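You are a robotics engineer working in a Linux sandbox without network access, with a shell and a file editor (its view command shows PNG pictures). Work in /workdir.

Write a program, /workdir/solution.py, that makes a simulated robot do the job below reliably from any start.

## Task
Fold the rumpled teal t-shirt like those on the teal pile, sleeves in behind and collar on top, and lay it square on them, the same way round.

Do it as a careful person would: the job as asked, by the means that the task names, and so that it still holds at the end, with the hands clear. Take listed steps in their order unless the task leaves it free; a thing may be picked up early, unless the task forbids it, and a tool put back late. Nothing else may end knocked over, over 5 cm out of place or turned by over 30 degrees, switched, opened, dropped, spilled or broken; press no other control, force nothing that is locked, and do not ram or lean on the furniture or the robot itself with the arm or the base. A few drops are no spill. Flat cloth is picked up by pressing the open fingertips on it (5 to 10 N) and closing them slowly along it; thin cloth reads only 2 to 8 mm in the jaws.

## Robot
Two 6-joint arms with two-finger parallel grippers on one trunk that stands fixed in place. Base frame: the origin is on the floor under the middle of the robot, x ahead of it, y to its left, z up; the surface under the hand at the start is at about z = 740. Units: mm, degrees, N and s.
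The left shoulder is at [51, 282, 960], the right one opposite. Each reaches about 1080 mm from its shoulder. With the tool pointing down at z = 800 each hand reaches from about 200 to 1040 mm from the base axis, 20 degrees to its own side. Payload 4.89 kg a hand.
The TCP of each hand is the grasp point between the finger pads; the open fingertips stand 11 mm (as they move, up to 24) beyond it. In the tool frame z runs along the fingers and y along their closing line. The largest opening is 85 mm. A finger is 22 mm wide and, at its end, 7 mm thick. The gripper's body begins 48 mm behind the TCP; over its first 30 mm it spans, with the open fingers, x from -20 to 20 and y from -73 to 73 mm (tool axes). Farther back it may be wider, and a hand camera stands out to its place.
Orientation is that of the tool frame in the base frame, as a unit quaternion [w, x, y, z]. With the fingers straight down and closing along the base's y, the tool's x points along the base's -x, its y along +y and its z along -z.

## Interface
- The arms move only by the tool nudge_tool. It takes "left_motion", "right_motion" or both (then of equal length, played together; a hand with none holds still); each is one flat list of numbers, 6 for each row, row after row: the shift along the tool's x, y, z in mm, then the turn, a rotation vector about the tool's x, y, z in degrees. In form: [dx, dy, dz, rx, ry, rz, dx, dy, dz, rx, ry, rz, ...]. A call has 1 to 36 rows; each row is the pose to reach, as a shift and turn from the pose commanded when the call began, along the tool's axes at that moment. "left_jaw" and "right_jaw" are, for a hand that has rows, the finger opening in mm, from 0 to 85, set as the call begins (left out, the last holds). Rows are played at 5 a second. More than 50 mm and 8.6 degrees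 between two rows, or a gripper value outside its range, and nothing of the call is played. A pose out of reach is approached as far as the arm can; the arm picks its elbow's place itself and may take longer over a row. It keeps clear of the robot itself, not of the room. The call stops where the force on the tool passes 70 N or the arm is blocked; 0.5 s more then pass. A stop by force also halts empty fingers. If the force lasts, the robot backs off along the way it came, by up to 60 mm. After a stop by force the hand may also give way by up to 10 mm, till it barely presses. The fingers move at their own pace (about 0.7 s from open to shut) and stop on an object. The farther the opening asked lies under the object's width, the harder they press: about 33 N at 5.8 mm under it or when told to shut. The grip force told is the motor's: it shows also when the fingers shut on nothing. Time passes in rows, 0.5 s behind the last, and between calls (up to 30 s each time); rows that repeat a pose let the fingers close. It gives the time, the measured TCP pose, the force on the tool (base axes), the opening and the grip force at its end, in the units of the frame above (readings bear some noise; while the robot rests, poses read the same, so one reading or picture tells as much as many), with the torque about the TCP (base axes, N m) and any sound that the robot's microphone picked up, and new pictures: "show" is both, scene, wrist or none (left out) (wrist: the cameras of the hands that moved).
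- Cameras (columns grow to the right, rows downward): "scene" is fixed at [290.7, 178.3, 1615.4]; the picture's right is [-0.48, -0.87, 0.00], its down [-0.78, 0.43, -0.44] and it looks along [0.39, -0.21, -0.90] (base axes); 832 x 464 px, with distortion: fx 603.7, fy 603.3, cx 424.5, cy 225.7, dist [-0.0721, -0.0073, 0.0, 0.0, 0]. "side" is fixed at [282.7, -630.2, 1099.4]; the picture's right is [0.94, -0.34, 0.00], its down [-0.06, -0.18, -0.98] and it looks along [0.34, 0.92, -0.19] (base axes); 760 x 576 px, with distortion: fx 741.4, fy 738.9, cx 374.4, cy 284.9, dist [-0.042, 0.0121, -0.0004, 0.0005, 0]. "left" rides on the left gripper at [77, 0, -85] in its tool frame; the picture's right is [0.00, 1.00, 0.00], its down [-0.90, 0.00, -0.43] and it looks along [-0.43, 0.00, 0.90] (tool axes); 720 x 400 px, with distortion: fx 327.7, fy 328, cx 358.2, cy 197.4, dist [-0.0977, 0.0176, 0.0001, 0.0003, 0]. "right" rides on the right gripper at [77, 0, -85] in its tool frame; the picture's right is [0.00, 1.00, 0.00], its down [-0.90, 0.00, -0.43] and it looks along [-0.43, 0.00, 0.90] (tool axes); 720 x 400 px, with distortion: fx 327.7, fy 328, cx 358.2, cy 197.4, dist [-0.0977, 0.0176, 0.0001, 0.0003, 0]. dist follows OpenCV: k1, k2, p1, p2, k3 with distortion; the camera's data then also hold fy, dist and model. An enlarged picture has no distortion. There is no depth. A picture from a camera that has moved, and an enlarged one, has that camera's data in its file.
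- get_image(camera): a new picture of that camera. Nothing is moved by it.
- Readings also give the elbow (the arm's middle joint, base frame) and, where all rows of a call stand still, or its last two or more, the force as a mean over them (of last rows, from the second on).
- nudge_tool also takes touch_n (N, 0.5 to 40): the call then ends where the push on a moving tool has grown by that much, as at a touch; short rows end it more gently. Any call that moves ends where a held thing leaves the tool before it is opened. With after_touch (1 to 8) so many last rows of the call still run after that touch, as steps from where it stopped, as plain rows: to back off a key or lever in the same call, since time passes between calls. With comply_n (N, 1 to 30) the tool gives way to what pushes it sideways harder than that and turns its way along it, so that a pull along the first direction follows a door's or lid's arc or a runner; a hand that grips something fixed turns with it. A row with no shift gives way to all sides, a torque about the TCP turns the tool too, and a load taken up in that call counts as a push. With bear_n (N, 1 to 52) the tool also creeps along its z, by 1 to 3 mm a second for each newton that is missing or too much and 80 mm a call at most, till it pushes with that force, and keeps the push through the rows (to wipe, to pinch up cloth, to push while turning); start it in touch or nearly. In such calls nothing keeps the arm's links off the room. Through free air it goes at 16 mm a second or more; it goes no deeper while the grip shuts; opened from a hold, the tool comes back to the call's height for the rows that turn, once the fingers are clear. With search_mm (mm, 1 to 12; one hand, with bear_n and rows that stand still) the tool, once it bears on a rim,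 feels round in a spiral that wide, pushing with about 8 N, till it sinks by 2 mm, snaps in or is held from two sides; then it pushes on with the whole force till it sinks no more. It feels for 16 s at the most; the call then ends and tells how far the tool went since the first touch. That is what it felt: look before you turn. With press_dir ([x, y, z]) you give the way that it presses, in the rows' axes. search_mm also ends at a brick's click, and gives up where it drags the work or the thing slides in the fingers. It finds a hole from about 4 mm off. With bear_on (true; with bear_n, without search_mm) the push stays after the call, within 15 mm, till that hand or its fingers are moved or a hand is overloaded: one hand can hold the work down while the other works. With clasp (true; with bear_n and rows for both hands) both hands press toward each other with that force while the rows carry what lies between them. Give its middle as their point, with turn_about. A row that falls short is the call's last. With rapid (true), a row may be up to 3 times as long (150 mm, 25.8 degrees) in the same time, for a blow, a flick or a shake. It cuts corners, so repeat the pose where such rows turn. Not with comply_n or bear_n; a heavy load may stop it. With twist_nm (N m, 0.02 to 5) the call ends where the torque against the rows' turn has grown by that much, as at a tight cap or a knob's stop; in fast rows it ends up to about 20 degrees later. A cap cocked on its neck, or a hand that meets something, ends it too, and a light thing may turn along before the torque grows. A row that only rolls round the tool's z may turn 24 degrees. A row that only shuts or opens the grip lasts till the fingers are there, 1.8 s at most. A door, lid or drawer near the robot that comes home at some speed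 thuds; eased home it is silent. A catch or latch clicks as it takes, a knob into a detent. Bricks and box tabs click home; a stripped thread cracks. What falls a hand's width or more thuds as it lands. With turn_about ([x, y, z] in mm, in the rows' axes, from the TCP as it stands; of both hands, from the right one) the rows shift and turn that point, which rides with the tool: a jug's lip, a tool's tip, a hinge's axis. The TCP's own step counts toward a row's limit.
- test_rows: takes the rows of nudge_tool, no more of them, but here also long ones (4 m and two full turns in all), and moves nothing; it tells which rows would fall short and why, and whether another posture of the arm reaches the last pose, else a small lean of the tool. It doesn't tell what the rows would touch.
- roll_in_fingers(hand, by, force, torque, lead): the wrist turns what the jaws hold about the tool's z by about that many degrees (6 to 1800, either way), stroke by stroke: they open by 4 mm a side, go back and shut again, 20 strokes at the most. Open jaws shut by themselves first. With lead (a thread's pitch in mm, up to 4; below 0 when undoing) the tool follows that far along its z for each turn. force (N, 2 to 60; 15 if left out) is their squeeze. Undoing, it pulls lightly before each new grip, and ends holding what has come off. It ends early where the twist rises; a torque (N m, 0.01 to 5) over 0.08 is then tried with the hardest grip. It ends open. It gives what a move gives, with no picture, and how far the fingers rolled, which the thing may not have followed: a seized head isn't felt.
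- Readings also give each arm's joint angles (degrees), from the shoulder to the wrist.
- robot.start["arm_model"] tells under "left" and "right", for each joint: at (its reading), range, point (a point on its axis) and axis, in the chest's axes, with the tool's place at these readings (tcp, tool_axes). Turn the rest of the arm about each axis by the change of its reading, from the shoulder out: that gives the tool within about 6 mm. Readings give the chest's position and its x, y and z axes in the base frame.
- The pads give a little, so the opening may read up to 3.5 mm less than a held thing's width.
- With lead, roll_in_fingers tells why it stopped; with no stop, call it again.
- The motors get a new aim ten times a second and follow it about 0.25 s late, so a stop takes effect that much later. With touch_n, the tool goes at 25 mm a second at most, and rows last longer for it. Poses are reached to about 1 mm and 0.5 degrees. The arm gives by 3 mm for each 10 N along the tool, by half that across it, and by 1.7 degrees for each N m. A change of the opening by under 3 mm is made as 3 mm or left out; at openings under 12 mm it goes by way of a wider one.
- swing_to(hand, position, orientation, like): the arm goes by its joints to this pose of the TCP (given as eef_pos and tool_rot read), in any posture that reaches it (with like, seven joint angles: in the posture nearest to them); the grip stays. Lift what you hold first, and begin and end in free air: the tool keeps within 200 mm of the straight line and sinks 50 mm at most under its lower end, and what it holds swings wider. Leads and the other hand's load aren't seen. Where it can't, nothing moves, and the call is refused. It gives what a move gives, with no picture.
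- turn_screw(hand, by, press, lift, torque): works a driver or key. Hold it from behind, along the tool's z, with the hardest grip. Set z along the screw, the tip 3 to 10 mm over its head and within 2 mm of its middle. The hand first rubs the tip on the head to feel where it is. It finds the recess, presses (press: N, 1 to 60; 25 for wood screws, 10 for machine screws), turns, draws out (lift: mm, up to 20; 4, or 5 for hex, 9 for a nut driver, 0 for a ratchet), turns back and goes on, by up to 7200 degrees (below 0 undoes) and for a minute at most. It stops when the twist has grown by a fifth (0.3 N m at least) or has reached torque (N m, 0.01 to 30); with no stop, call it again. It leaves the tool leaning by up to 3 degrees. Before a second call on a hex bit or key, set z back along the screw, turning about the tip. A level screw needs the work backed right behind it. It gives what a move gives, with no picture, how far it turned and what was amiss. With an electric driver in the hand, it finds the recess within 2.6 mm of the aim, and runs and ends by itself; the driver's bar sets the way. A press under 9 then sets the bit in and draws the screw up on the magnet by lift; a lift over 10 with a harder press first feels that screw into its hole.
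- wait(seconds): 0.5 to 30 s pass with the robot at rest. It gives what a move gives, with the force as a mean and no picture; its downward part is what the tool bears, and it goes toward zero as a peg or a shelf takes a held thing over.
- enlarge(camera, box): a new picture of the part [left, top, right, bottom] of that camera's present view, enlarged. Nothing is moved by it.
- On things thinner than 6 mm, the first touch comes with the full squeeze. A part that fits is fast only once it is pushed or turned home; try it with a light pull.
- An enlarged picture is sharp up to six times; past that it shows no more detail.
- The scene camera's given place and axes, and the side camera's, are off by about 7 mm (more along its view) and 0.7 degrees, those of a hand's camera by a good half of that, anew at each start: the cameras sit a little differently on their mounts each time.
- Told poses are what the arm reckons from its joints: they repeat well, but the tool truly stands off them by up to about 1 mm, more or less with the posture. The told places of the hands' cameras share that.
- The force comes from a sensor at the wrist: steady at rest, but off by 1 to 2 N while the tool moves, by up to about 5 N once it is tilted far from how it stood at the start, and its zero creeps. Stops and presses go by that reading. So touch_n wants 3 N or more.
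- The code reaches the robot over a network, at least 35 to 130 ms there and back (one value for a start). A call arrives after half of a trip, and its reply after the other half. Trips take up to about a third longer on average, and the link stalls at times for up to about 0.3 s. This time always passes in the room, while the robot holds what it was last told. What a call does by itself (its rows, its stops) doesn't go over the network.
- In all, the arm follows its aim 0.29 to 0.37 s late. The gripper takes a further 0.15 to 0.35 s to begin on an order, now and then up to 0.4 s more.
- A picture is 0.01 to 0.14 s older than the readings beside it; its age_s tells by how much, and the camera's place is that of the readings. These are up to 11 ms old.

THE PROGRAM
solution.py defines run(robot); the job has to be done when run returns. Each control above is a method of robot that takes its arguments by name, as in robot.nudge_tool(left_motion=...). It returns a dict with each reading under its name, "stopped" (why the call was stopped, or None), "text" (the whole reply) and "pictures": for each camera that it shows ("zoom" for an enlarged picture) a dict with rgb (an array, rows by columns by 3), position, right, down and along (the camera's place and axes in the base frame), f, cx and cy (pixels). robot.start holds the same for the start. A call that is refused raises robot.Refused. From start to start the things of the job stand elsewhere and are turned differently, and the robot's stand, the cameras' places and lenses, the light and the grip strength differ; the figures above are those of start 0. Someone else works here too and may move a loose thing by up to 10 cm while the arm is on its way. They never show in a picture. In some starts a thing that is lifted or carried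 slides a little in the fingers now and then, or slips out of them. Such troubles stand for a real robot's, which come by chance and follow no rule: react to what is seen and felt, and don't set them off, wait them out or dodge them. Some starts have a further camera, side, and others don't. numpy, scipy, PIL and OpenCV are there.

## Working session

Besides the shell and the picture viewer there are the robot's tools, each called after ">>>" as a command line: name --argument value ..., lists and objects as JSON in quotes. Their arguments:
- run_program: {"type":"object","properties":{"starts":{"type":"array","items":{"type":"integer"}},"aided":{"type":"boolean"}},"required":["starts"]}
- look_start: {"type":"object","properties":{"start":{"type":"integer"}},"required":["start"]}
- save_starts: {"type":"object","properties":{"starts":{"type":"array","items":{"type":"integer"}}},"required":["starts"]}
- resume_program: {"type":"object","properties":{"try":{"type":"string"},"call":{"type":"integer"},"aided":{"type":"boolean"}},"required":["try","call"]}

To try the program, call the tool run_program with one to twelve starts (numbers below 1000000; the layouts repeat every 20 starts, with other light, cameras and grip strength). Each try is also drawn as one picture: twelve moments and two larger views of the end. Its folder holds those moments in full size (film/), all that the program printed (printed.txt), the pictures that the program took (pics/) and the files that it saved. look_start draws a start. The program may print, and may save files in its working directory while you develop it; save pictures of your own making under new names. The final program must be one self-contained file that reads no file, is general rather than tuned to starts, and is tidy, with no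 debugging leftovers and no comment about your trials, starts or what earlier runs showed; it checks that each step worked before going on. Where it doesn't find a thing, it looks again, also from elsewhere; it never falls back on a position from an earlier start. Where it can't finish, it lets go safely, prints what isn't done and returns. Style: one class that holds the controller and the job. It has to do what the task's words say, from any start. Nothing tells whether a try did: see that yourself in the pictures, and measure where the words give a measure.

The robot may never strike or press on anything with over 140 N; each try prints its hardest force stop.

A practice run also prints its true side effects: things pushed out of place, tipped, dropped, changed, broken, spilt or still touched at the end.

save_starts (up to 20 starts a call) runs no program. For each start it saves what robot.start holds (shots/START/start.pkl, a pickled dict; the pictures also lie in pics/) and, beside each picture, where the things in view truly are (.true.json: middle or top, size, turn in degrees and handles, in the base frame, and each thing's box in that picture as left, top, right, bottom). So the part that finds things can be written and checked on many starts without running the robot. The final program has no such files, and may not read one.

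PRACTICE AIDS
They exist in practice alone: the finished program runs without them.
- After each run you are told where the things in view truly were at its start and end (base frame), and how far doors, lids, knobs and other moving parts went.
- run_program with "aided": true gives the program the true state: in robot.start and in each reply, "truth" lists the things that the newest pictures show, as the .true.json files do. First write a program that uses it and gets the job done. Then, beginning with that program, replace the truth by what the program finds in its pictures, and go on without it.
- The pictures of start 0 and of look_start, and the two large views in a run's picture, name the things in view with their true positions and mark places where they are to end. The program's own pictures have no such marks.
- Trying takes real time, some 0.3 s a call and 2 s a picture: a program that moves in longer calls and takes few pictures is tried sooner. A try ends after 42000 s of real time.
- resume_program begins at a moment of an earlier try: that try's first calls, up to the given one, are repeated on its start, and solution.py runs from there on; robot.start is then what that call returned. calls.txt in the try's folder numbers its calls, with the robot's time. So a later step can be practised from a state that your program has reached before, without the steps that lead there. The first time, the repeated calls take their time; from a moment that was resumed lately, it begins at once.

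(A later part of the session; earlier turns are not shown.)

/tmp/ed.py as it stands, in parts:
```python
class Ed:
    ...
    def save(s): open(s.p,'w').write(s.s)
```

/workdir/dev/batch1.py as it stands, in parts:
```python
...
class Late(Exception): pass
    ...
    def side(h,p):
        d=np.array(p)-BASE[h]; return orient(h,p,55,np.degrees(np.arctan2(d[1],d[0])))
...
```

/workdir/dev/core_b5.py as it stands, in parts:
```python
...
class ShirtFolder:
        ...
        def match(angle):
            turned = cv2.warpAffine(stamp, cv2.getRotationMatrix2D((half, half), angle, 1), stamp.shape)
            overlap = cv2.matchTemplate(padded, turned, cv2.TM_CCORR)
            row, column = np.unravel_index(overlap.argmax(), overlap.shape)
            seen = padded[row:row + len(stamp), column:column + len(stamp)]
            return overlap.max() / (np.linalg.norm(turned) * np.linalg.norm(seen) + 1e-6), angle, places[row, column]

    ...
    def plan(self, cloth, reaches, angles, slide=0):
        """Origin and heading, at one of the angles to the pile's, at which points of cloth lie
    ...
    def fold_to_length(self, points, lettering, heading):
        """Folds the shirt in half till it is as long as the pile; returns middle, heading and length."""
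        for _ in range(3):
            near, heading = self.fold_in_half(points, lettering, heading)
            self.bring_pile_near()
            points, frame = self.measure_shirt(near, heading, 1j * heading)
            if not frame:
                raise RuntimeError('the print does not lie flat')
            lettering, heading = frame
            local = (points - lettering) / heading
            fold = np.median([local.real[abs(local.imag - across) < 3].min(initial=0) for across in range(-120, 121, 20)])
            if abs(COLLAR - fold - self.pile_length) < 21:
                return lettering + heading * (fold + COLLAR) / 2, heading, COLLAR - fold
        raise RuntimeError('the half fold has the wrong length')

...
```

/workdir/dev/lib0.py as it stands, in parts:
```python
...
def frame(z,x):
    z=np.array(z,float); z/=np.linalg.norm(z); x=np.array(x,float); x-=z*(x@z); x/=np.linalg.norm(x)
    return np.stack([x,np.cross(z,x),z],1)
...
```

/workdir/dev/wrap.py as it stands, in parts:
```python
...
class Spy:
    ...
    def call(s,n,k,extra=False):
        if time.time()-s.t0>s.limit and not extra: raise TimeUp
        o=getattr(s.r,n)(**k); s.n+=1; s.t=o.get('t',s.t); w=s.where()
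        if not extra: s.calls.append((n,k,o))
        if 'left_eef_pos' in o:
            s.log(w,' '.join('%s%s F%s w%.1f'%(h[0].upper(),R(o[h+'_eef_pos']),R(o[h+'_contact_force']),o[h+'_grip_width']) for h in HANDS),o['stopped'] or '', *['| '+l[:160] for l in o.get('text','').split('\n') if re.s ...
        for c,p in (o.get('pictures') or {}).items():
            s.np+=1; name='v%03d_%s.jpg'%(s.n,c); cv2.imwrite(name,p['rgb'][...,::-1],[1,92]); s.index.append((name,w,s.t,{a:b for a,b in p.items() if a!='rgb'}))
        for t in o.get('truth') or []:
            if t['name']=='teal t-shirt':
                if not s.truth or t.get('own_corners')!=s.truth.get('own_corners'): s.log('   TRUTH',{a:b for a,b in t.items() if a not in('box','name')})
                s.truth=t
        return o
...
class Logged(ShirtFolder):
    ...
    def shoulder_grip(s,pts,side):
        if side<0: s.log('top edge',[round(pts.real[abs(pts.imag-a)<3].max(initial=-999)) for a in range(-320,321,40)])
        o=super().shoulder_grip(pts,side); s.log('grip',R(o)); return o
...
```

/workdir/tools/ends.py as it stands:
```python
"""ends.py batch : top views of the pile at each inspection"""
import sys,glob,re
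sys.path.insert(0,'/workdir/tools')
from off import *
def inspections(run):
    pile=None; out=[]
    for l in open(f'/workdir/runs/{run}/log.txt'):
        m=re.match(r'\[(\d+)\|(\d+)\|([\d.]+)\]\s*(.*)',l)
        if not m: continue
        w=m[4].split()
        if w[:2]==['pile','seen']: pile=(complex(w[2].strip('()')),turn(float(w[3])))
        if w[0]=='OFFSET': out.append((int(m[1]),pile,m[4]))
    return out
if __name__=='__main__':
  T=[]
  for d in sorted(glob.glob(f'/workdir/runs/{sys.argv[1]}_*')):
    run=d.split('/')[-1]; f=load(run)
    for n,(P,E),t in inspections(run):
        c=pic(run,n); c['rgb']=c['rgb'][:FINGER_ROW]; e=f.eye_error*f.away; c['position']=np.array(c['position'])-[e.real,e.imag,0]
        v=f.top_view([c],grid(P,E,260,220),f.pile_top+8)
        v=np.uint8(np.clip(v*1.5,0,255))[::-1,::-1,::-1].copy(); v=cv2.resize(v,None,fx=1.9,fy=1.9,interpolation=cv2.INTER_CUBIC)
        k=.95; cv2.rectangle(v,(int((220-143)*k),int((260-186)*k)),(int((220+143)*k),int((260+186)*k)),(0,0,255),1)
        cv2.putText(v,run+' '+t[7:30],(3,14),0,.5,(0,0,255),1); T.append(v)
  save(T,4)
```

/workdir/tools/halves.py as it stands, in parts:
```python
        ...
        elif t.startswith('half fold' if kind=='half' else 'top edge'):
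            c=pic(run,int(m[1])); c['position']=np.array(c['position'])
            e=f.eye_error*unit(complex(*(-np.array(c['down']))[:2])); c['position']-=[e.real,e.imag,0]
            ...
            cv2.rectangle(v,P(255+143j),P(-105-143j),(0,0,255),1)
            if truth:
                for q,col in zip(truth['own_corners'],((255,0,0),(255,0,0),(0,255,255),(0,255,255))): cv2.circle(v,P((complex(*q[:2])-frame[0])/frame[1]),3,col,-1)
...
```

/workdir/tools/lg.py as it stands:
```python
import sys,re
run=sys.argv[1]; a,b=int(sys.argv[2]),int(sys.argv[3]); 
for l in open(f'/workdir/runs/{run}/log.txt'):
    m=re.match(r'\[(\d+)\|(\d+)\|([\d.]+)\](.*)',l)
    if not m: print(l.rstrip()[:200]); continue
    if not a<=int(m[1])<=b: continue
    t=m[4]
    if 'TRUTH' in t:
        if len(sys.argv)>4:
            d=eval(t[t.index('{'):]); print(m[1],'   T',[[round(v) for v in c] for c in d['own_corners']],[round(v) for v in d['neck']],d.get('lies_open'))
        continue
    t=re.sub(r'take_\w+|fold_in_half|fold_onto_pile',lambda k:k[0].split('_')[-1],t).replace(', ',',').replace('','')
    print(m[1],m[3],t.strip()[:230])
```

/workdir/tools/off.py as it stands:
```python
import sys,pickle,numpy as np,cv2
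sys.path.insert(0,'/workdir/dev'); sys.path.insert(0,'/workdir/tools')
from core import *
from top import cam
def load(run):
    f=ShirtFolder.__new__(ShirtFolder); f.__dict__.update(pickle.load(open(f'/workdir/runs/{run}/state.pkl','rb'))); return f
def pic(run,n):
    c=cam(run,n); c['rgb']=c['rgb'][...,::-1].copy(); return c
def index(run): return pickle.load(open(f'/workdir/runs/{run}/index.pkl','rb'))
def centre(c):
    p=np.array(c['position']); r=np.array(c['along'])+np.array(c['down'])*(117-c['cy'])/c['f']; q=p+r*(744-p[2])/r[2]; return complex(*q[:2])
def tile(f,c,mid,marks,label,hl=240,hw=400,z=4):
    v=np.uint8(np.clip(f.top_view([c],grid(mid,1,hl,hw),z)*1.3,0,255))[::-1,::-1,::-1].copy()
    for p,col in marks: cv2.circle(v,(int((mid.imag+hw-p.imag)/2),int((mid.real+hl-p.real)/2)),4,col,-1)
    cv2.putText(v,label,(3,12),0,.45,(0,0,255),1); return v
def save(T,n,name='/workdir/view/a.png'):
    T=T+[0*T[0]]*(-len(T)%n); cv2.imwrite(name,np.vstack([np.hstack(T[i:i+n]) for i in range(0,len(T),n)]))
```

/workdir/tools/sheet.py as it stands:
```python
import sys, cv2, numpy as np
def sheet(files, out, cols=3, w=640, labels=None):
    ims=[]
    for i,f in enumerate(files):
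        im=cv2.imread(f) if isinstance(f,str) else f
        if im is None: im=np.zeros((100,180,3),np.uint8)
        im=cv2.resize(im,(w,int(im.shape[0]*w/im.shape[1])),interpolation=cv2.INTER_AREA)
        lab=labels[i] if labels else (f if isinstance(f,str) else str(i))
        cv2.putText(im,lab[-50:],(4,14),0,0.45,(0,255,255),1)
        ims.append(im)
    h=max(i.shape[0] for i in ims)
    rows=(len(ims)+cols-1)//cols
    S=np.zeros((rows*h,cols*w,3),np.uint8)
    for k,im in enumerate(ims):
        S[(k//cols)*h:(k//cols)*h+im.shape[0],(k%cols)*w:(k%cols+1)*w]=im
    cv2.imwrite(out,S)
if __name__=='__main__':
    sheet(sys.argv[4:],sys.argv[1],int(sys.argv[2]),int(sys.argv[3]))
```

View /workdir/view/a.png

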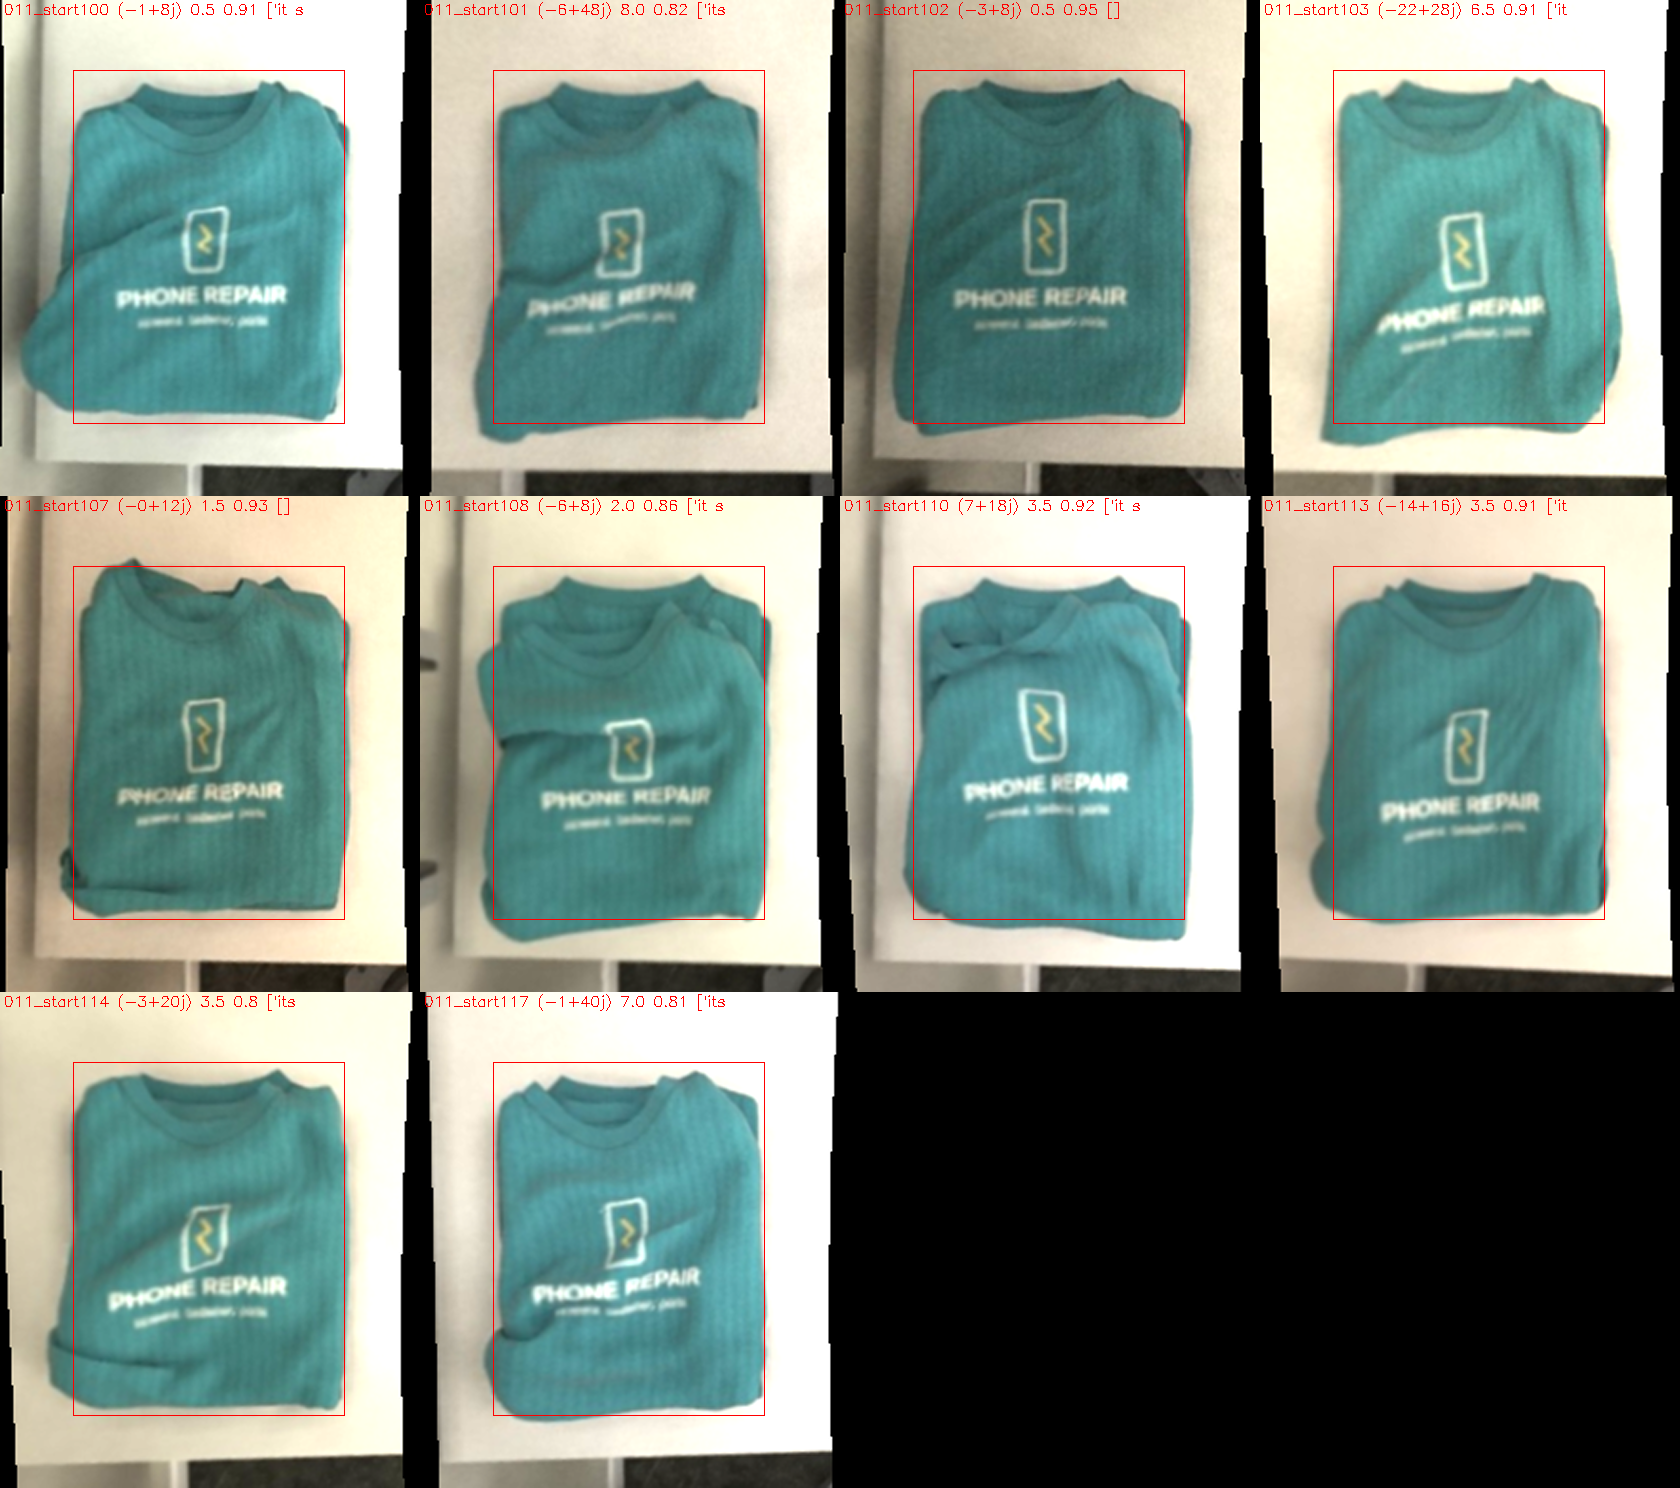

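```bash
cd /workdir; cat > tools/folds.py <<'EOF'
"""folds.py runs : truth in the lettering's frame at the top lay, after the half fold, at the end (pile frame)"""
import sys,re,glob,numpy as np
def C(s): return complex(s.strip('()'))
def R(z): return '(%d,%d)'%(round(z.real),round(z.imag))
for d in sorted(sum((glob.glob('/workdir/runs/'+a) for a in sys.argv[1:]),[])):
    print('==',d[14:],'side' if glob.glob(d+'/*side.jpg') else ''); T=None; frame=None; plan=None; g=[]; after=False
    def show(tag,fr,z=False):
        if T: print('  ',tag,'hem',*[R((complex(*c[:2])-fr[0])/fr[1])+(' z%d'%c[2] if z else '') for c in T['own_corners'][:2]],'sl',*[R((complex(*c[:2])-fr[0])/fr[1])+(' z%d'%c[2] if z else '') for c in T['own_corners'][2:]],'neck',R((complex(*T['neck'][:2])-fr[0])/fr[1]),round(T['neck'][2]),'mid',R((complex(*T['centre'][:2])-fr[0])/fr[1]),round(T['centre'][2]),T.get('size') if z else '')
    for l in open(d+'/log.txt'):
        m=re.match(r'\[(\d+)\|(\d+)\|([\d.]+)\]\s*(.*)',l)
        if not m: continue
        t=m[4]; w=t.split()
        if w[0]=='TRUTH': T=eval(t[t.index('{'):])
        elif w[0]=='plan': plan=(C(w[1]),np.exp(1j*np.radians(float(w[2]))))
        elif w[0]=='match': frame=(C(w[1]),np.exp(1j*np.radians(float(w[2])))); sc=w[3]
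        elif w[:2]==['pile','seen']: pile=(C(w[2]),np.exp(1j*np.radians(float(w[3]))))
        elif t.startswith('top edge'):
            print(' ',m[1],'top',sc,t[9:].replace(' ','').replace('-999','_')); show('top',frame); g=[]
        elif w[0]=='grip': g.append(w[1])
        elif t.startswith('half fold'):
            print(' ',m[1],'grips',*g,'half: lettering at',R((frame[0]-plan[0])/plan[1]),round(np.angle(frame[1]/plan[1],deg=True)),sc,*w[4:]); show('half',frame)
        elif w[0]=='OFFSET': show(m[1]+' end',pile,True)
EOF
python3 tools/folds.py '011_*'; grep -h TRUTH runs/011_start102/log.txt | tail -1
```

```text
== 011_start100 side
  80 top 0.95 [_,_,130,173,195,204,200,191,189,221,220,191,144,88,_,_,_]
   top hem (-211,176) (-227,-208) sl (145,-216) (76,217) neck (191,-16) 746 mid (-56,-12) 749 
  100 grips (161-192j) (172+120j) half: lettering at (-34,-9) 0 0.94 147 length 352 pile 358 short 0
   half hem (155,175) (95,-221) sl (48,-251) (-25,208) neck (200,0) 742 mid (32,-27) 752 
   114 end hem (97,67) z781 (100,-32) z793 sl (61,41) z794 (-54,-16) z780 neck (136,4) 781 mid (-22,5) 793 None
== 011_start101 side
  77 top 0.98 [_,_,118,173,206,225,232,215,218,225,232,217,190,75,70,_,_]
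   top hem (-162,218) (-194,-54) sl (146,-215) (75,220) neck (220,-16) 742 mid (-45,6) 750 
  104 grips (172-184j) (179+152j) half: lettering at (-36,4) -1 0.97 95 length 364 pile 360 short 25
   half hem (77,180) (132,-202) sl (36,-259) (8,231) neck (198,-3) 742 mid (26,-6) 753 
   118 end hem (40,6) z783 (86,-74) z796 sl (26,42) z789 (-40,-67) z786 neck (123,1) 782 mid (-33,-4) 796 None
== 011_start102 side
  79 top 0.98 [_,_,120,157,197,216,229,205,190,225,227,212,185,124,98,_,_]
   top hem (-185,150) (-179,-246) sl (116,-256) (75,233) neck (192,-14) 741 mid (-38,-12) 752 
  98 grips (154-188j) (150+176j) half: lettering at (-30,0) -1 0.98 96 length 358 pile 358 short 0
   half hem (124,251) (152,-206) sl (68,-302) (46,260) neck (204,-4) 742 mid (30,-1) 750 
   112 end hem (51,-7) z785 (98,-71) z799 sl (30,29) z795 (5,-59) z788 neck (148,0) 781 mid (-23,-3) 794 None
== 011_start103 side
  80 top 0.98 [_,_,116,172,209,231,245,228,222,216,239,227,205,154,124,_,_]
   top hem (-191,199) (-223,-193) sl (133,-216) (122,236) neck (225,-10) 742 mid (-42,1) 749 
  108 grips (163-192j) (167+180j) half: lettering at (-44,-27) 4 0.98 100 length 354 pile 366 short 20
   half hem (112,118) (97,-228) sl (46,-211) (64,251) neck (218,-2) 742 mid (41,2) 750 
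   122 end hem (68,3) z792 (50,-55) z792 sl (16,16) z797 (-18,-79) z780 neck (143,16) 781 mid (-34,-7) 794 None
== 011_start105 side
  80 top 0.96 [_,_,112,166,203,219,221,204,208,222,230,187,153,121,-22,_,_]
   top hem (-166,196) (-187,-77) sl (93,-265) (53,183) neck (208,-22) 742 mid (-52,3) 749 
== 011_start106 side
== 011_start107 side
  85 top 0.98 [_,151,184,207,220,223,218,215,214,227,234,231,224,207,182,161,_]
   top hem (-239,225) (-276,-173) sl (141,-235) (157,260) neck (197,4) 741 mid (-34,3) 748 
  106 top 0.97 [_,_,154,209,215,230,251,243,240,243,253,234,219,199,_,_,_]
   top hem (125,245) (142,-152) sl (74,-214) (55,219) neck (244,5) 742 mid (63,6) 751 
  126 top 0.99 [_,_,79,160,220,231,254,248,239,242,255,234,222,167,_,_,_]
   top hem (74,170) (176,-137) sl (24,-155) (47,165) neck (242,8) 742 mid (57,12) 750 
  146 grips (185-172j) half: lettering at (-58,6) -2 0.98 75 length 352 pile 356 short 0
   half hem (62,162) (150,-167) sl (29,-203) (43,157) neck (243,9) 742 mid (44,7) 750 
   160 end hem (35,-25) z784 (93,-107) z795 sl (-6,-59) z802 (8,-81) z780 neck (164,10) 782 mid (-13,-6) 794 None
== 011_start108 side
  81 top 0.97 [_,82,114,176,209,227,243,220,216,218,233,217,193,166,120,_,_]
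   top hem (-182,205) (-186,-182) sl (88,-273) (83,183) neck (218,-1) 742 mid (-51,-3) 748 
  101 grips (167-192j) (151+192j) half: lettering at (-24,12) 2 0.97 148 length 370 pile 360 short 0
   half hem (96,229) (99,-222) sl (42,-241) (59,204) neck (207,-11) 742 mid (25,-5) 749 
   115 end hem (27,-13) z786 (83,-64) z806 sl (24,25) z796 (25,-56) z784 neck (119,12) 781 mid (-30,-4) 797 None
== 011_start110 side
  82 top 0.98 [_,101,106,153,176,211,212,197,202,225,214,201,164,107,_,_,_]
   top hem (-226,220) (-247,-146) sl (106,-270) (89,211) neck (187,-17) 741 mid (-55,-14) 750 
  102 top 0.94 [_,_,_,169,175,182,189,194,184,185,214,209,178,106,_,_,_]
   top hem (104,157) (11,-176) sl (48,-182) (5,207) neck (185,20) 742 mid (14,-12) 752 
  122 grips (152-192j) (144+188j) half: lettering at (-28,-24) 1 0.95 98 length 374 pile 358 short 15
   half hem (167,141) (-15,-186) sl (44,-187) (55,198) neck (186,22) 742 mid (16,-5) 745 
   136 end hem (60,37) z781 (-54,-34) z807 sl (2,-76) z793 (-36,-71) z781 neck (117,40) 782 mid (-44,-14) 797 None
== 011_start113 side
  79 top 0.97 [_,146,178,199,207,208,207,197,200,228,213,186,146,85,_,_,_]
   top hem (-229,192) (-220,-161) sl (110,-216) (72,222) neck (182,-26) 742 mid (-55,-12) 749 
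  106 grips (185-172j) (167+120j) half: lettering at (-48,-12) 2 0.98 98 length 342 pile 356 short 15
   half hem (120,141) (119,-112) sl (26,-202) (2,121) neck (208,-5) 742 mid (40,-12) 752 
   120 end hem (91,45) z781 (49,-85) z787 sl (-32,-50) z793 (-26,-37) z781 neck (141,1) 781 mid (-27,-5) 795 None
== 011_start114 side
  81 top 0.99 [_,110,110,178,215,227,225,204,202,208,227,211,181,96,_,_,_]
   top hem (-217,225) (-264,-205) sl (117,-260) (89,203) neck (204,-10) 742 mid (-53,-12) 750 
  109 grips (171-192j) (178+144j) half: lettering at (-40,1) 3 0.98 148 length 350 pile 362 short 20
   half hem (96,182) (121,-213) sl (72,-232) (-6,160) neck (213,-6) 740 mid (34,-11) 749 
   123 end hem (64,6) z786 (92,-45) z794 sl (35,43) z791 (-1,-61) z781 neck (141,-3) 781 mid (-22,0) 795 None
== 011_start117 side
  81 top 0.95 [_,38,174,199,216,226,233,214,216,219,223,210,191,165,112,_,_]
   top hem (-177,240) (-274,-138) sl (71,-205) (107,239) neck (219,-15) 742 mid (-49,2) 748 
  107 grips (184-192j) (152+192j) half: lettering at (-40,-5) -3 0.97 92 length 369 pile 362 short 20
   half hem (70,227) (111,-155) sl (49,-192) (46,192) neck (215,1) 742 mid (28,4) 750 
   121 end hem (26,-17) z785 (53,-110) z785 sl (56,45) z787 (-7,-80) z788 neck (145,14) 781 mid (-29,-7) 796 None
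[171|10058|265.1]    TRUTH {'centre': [677.0, -283.0, 875.0], 'corners': [[830.0, -364.0, 759.0], [557.0, -102.0, 751.0], [507.0, -206.0, 747.0], [776.0, -387.0, 878.0]], 'top_z': 1215.0, 'own_corners': [[719.0, -299.0, 1092.0], [728.0, -263.0, 960.0], [533.0, -109.0, 741.0], [811.0, -352.0, 751.0]], 'lies_open': 0.15, 'neck': [639.0, -186.0, 744.0]}
```

```bash
cd /workdir; python3 - <<'EOF'
import re
s=open('tools/halves.py').read()
s=s.replace("c=pic(run,int(m[1])); c['position']=np.array(c['position'])","c=pic(run,int(m[1])); c['position']=np.array(c['position']); c['rgb']=c['rgb'][:FINGER_ROW]")
s=s.replace("            if truth:","            if kind=='half':\n                L=float(w[6]); mid=228-L/2\n                for g in (min(596-1.5*L,L/2-45),28-L/2): cv2.circle(v,P(mid+g-138j),4,(255,0,255),-1)\n            if truth:")
open('tools/halves.py','w').write(s)
EOF
python3 tools/halves.py half '011_*'
```

```text
(no output)
```

View /workdir/view/a.png

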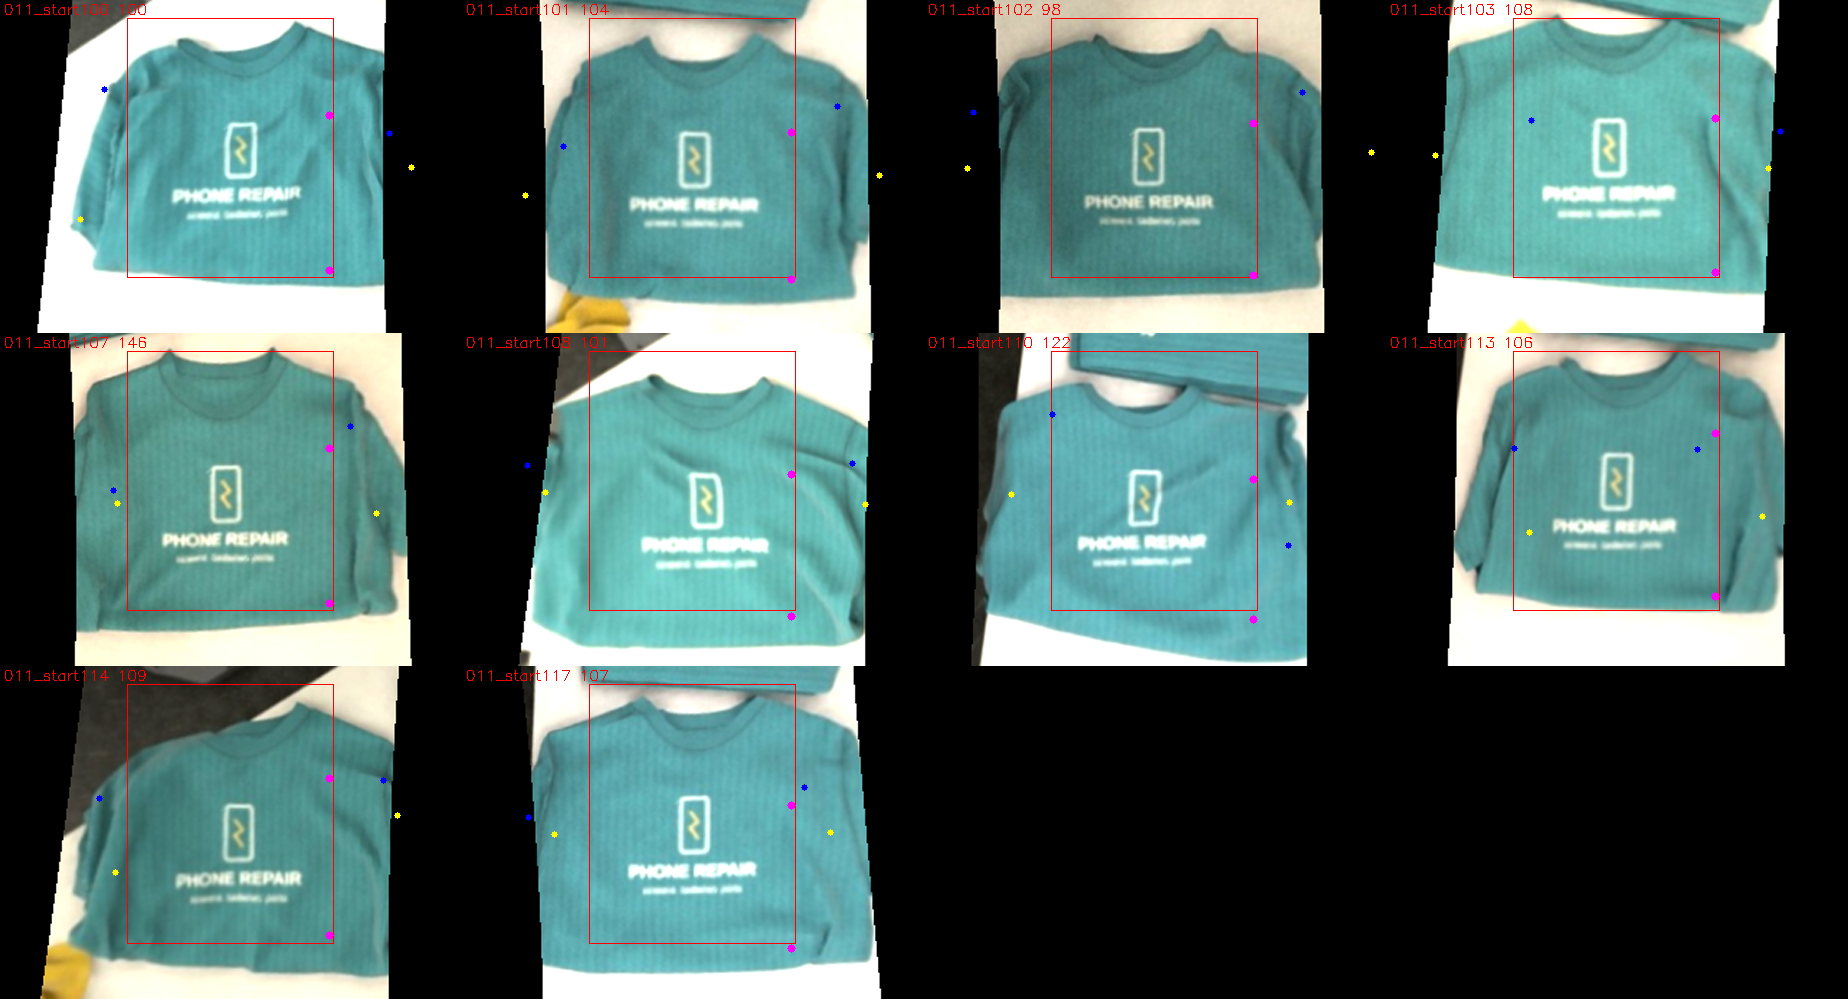

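```bash
cd /workdir; cat > tools/hang.py <<'EOF'
"""hang.py batch cam [ids] : pictures in fold_onto_pile"""
import sys,glob,pickle
sys.path.insert(0,'/workdir/tools')
from sheet import sheet
F=[];L=[]
for d in sorted(glob.glob(f'/workdir/runs/{sys.argv[1]}_*')):
    if len(sys.argv)>4 and d.split('start')[-1] not in sys.argv[4].split(','): continue
    idx=pickle.load(open(d+'/index.pkl','rb'))
    for n,w,t,c in idx:
        if sys.argv[3] in w and n[5:-4] in sys.argv[2].split(','): F.append(d+'/'+n); L.append(d.split('start')[-1]+' '+n[1:-4])
print(len(F)); sheet(F,'/workdir/view/a.png',4,480,L)
EOF
python3 tools/hang.py 011 side onto_pile; python3 tools/lg.py 011_start100 100 118;  python3 tools/lg.py 011_start102 98 112
```

```text
20
100 152.6 match (693-88j) 146.5 0.94
100 152.6 half fold at (649-60j) 147 length 352 pile 358 short 0
100 152.6 STORY L352
100 152.6 STORY pile
101 156.7 attempt/pile/pinch L[671,94,823] F[0,-1,0] w80.1 R[848,-22,824] F[0,0,0] w80.8
102 158.9 attempt/pile/pinch L[670,93,757] F[-1,1,12] w81.6 R[851,-25,757] F[0,0,8] w81.3
103 163.8 attempt/pile/pinch/shift L[672,92,768] F[-2,-2,32] w8.3 R[852,-24,768] F[-2,2,26] w7.7
103 163.8 STORY w8.3/7.7
104 168.1 attempt/pile L[720,256,1277] F[-1,-2,-1] w7.1 R[510,255,1282] F[1,-1,1] w6.0
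107 172.2 attempt/pile L[718,263,821] F[1,3,2] w7.1 R[501,258,821] F[1,2,2] w6.0
110 174.3 attempt/pile/release L[719,223,877] F[2,2,1] w35.2 R[485,218,876] F[0,0,1] w35.2
113 177.1 attempt/inspect/look L[649,317,1276] F[0,0,0] w35.2 R[392,-495,1161] F[1,0,1] w35.2
114 177.1 match (597+389j) 1.5 0.91
114 177.1 OFFSET (-1+8j) 0.5 0.91 ['it sticks out']
114 177.1 STORY off(-1+8j)/1/0.91
115 179.4 attempt/look L[746,386,1034] F[0,0,0] w35.2 R[390,-496,1160] F[1,-1,0] w35.2
117 180.9 attempt/look L[526,381,1035] F[0,0,0] w35.2 R[390,-496,1160] F[0,-1,1] w35.2
118 180.9 STORY t180
118 180.9 STORY faults:sticks
118 180.9 TROUBLE it sticks out
98 150.0 match (535-74j) 95.5 0.98
98 150.0 half fold at (531-25j) 96 length 358 pile 358 short 0
98 150.0 STORY L358
98 150.0 STORY pile
99 152.4 attempt/pile/pinch L[660,66,822] F[0,1,1] w80.8 R[684,-162,823] F[0,1,1] w80.0
100 154.5 attempt/pile/pinch L[662,66,757] F[-1,1,10] w80.4 R[685,-162,756] F[1,0,9] w81.2
101 158.2 attempt/pile/pinch/shift L[664,66,768] F[-1,0,31] w8.0 R[688,-161,768] F[1,2,31] w8.4
101 158.2 STORY w8.0/8.4
102 162.6 attempt/pile L[529,257,1280] F[1,2,-2] w7.2 R[304,254,1283] F[2,-1,1] w7.2
105 166.7 attempt/pile L[528,266,820] F[-1,2,1] w7.2 R[298,259,820] F[1,0,3] w7.2
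108 168.8 attempt/pile/release L[529,226,878] F[0,1,1] w35.2 R[283,219,876] F[1,0,2] w35.2
111 171.7 attempt/inspect/look L[449,319,1275] F[0,2,1] w35.2 R[387,-488,1164] F[0,1,0] w35.2
112 171.7 match (393+391j) 2.0 0.95
112 171.7 OFFSET (-3+8j) 0.5 0.95 []
112 171.7 STORY off(-3+8j)/1/0.95
```

View /workdir/view/a.png

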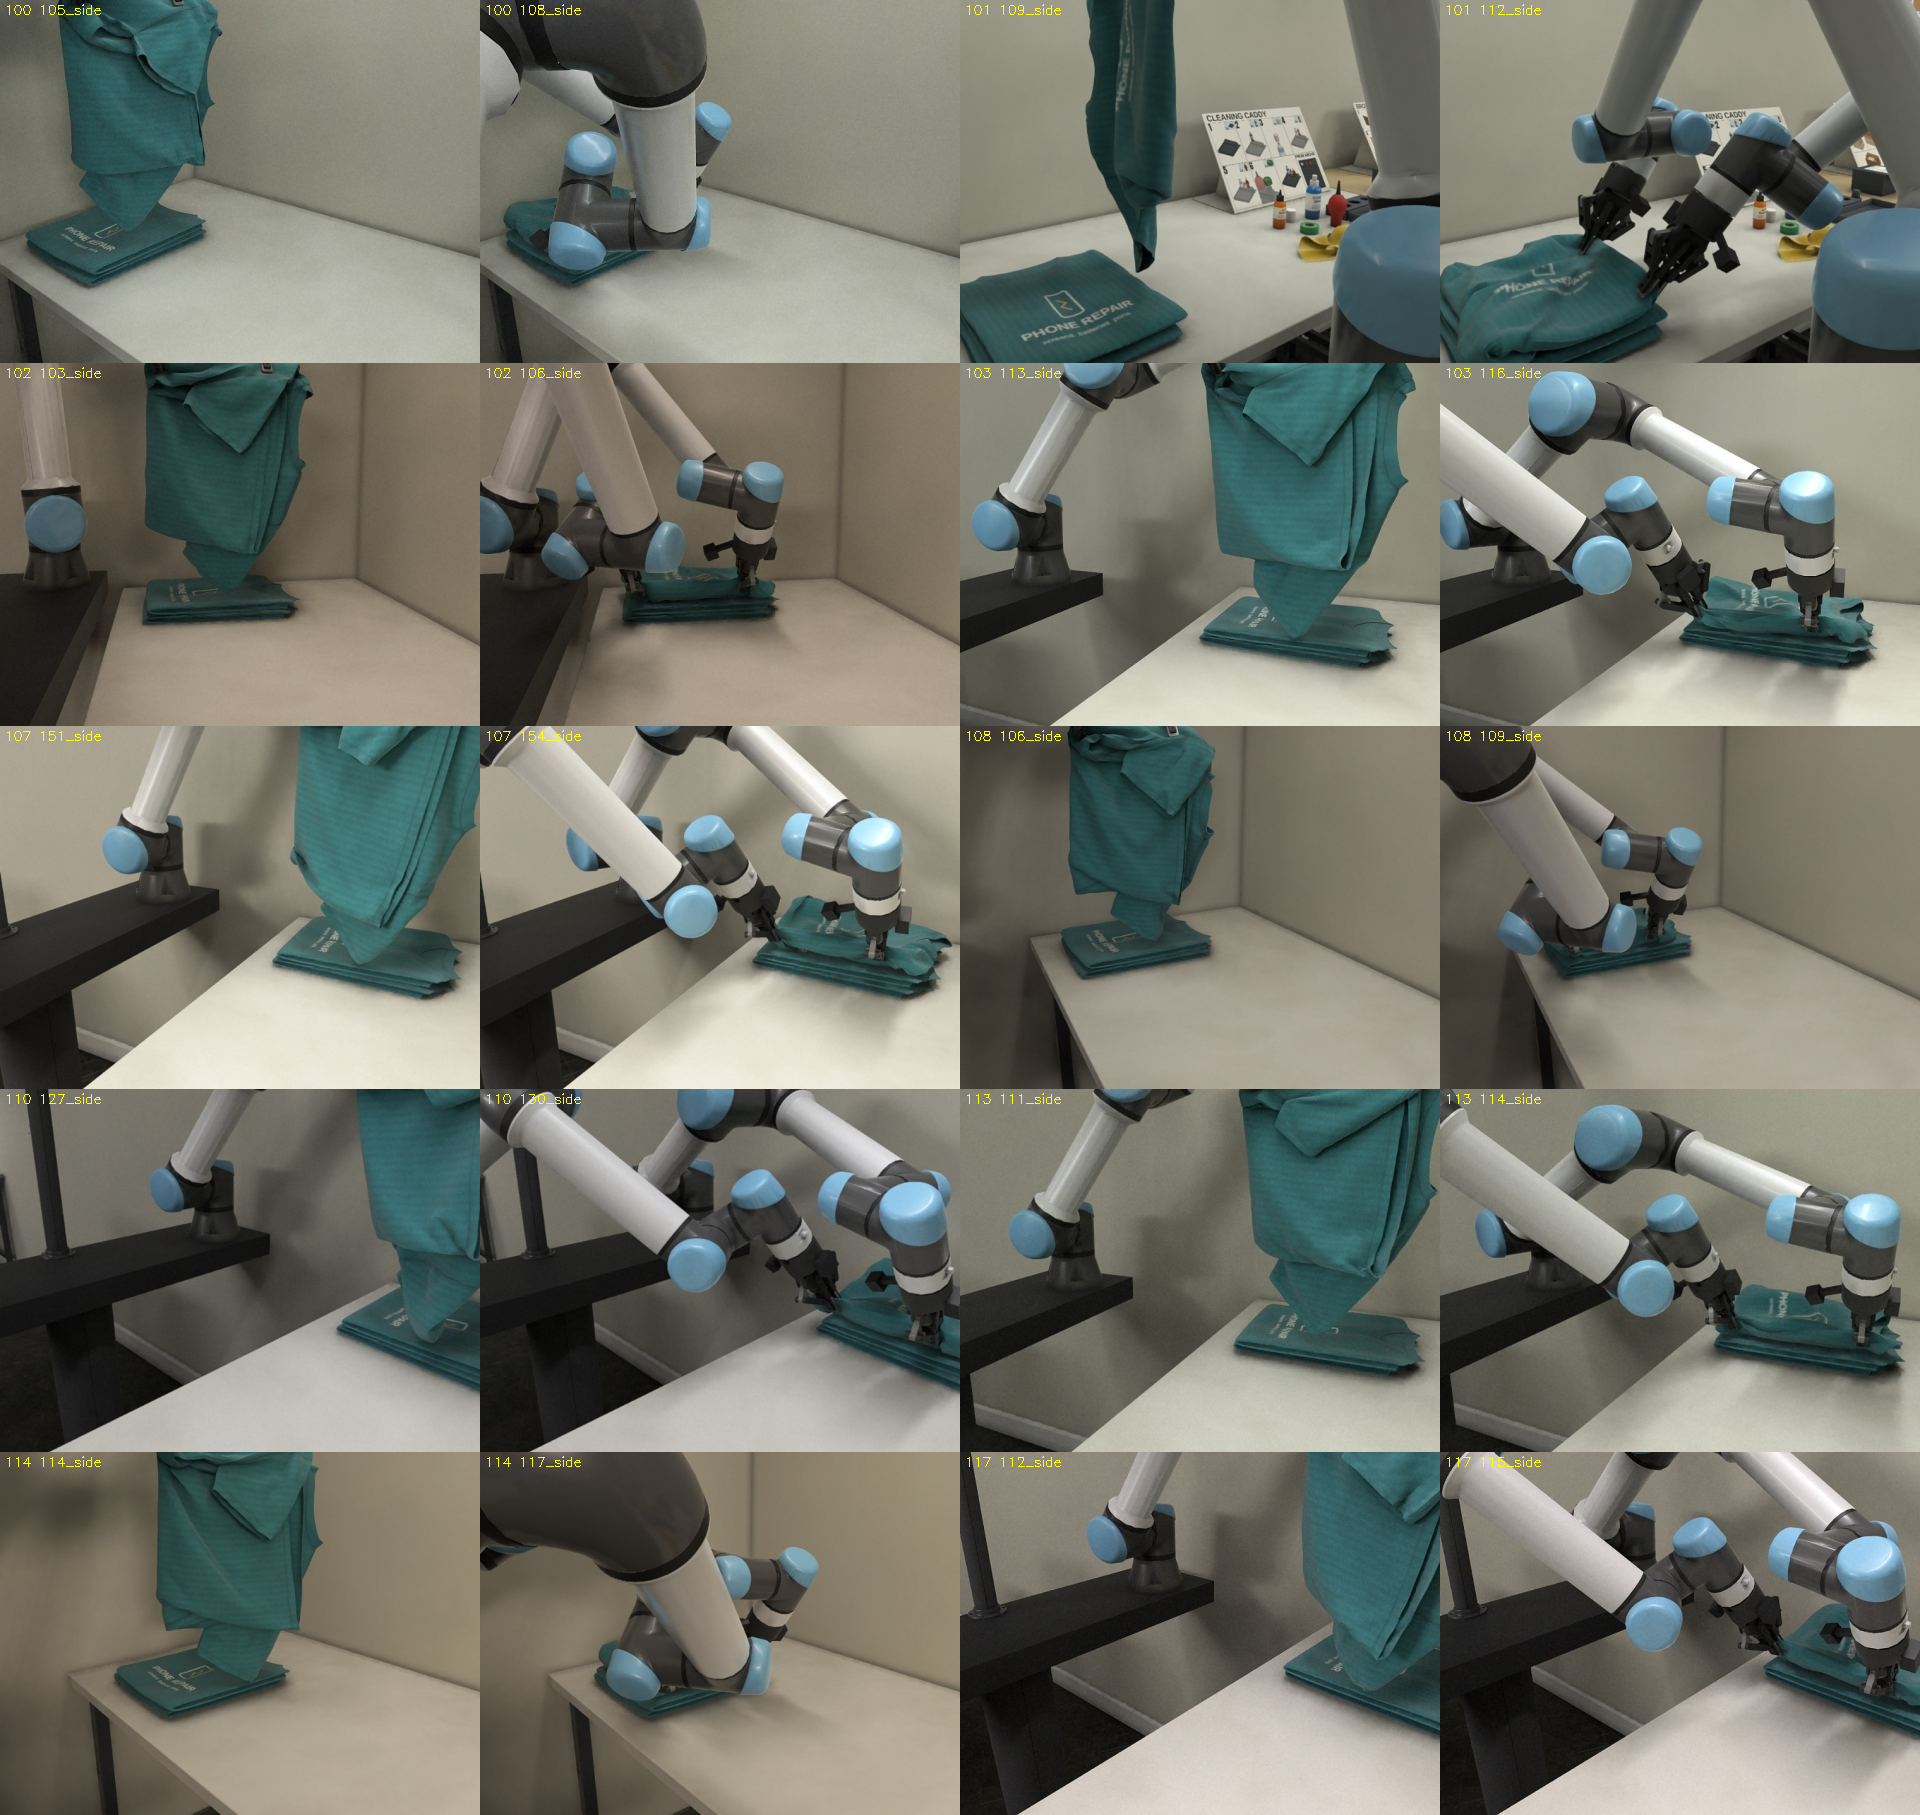

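```bash
cd /workdir; python3 - <<'EOF'
import sys,glob,pickle,cv2,numpy as np
sys.path.insert(0,'tools')
from ends import *
T=[]
for d in sorted(glob.glob('/workdir/runs/011_*')):
    run=d.split('/')[-1]
    for n,(P,E),t in inspections(run):
        idx=[i for i in index(run) if int(i[0][1:4])>n and i[0].endswith('left.jpg')][:2]
        im=cv2.imread(d+'/'+idx[1][0])[:250,120:600]; im=cv2.convertScaleAbs(cv2.resize(im,None,fx=1.3,fy=1.3,interpolation=cv2.INTER_CUBIC),alpha=1.5); cv2.putText(im,run,(3,14),0,.5,(0,0,255),1); T.append(im)
save(T,3)
EOF
python3 - <<'EOF'
import cv2,numpy as np
d='/workdir/runs/011_start101/'
import glob
L=sorted(glob.glob(d+'v11[2-9]_side.jpg'))+sorted(glob.glob(d+'v109_side.jpg'))
print(L)
cv2.imwrite('/workdir/view/b.png',cv2.convertScaleAbs(np.hstack([cv2.imread(f) for f in L[:3]]),alpha=1.4))
EOF
```

```text
['/workdir/runs/011_start101/v112_side.jpg', '/workdir/runs/011_start101/v115_side.jpg', '/workdir/runs/011_start101/v109_side.jpg']
```

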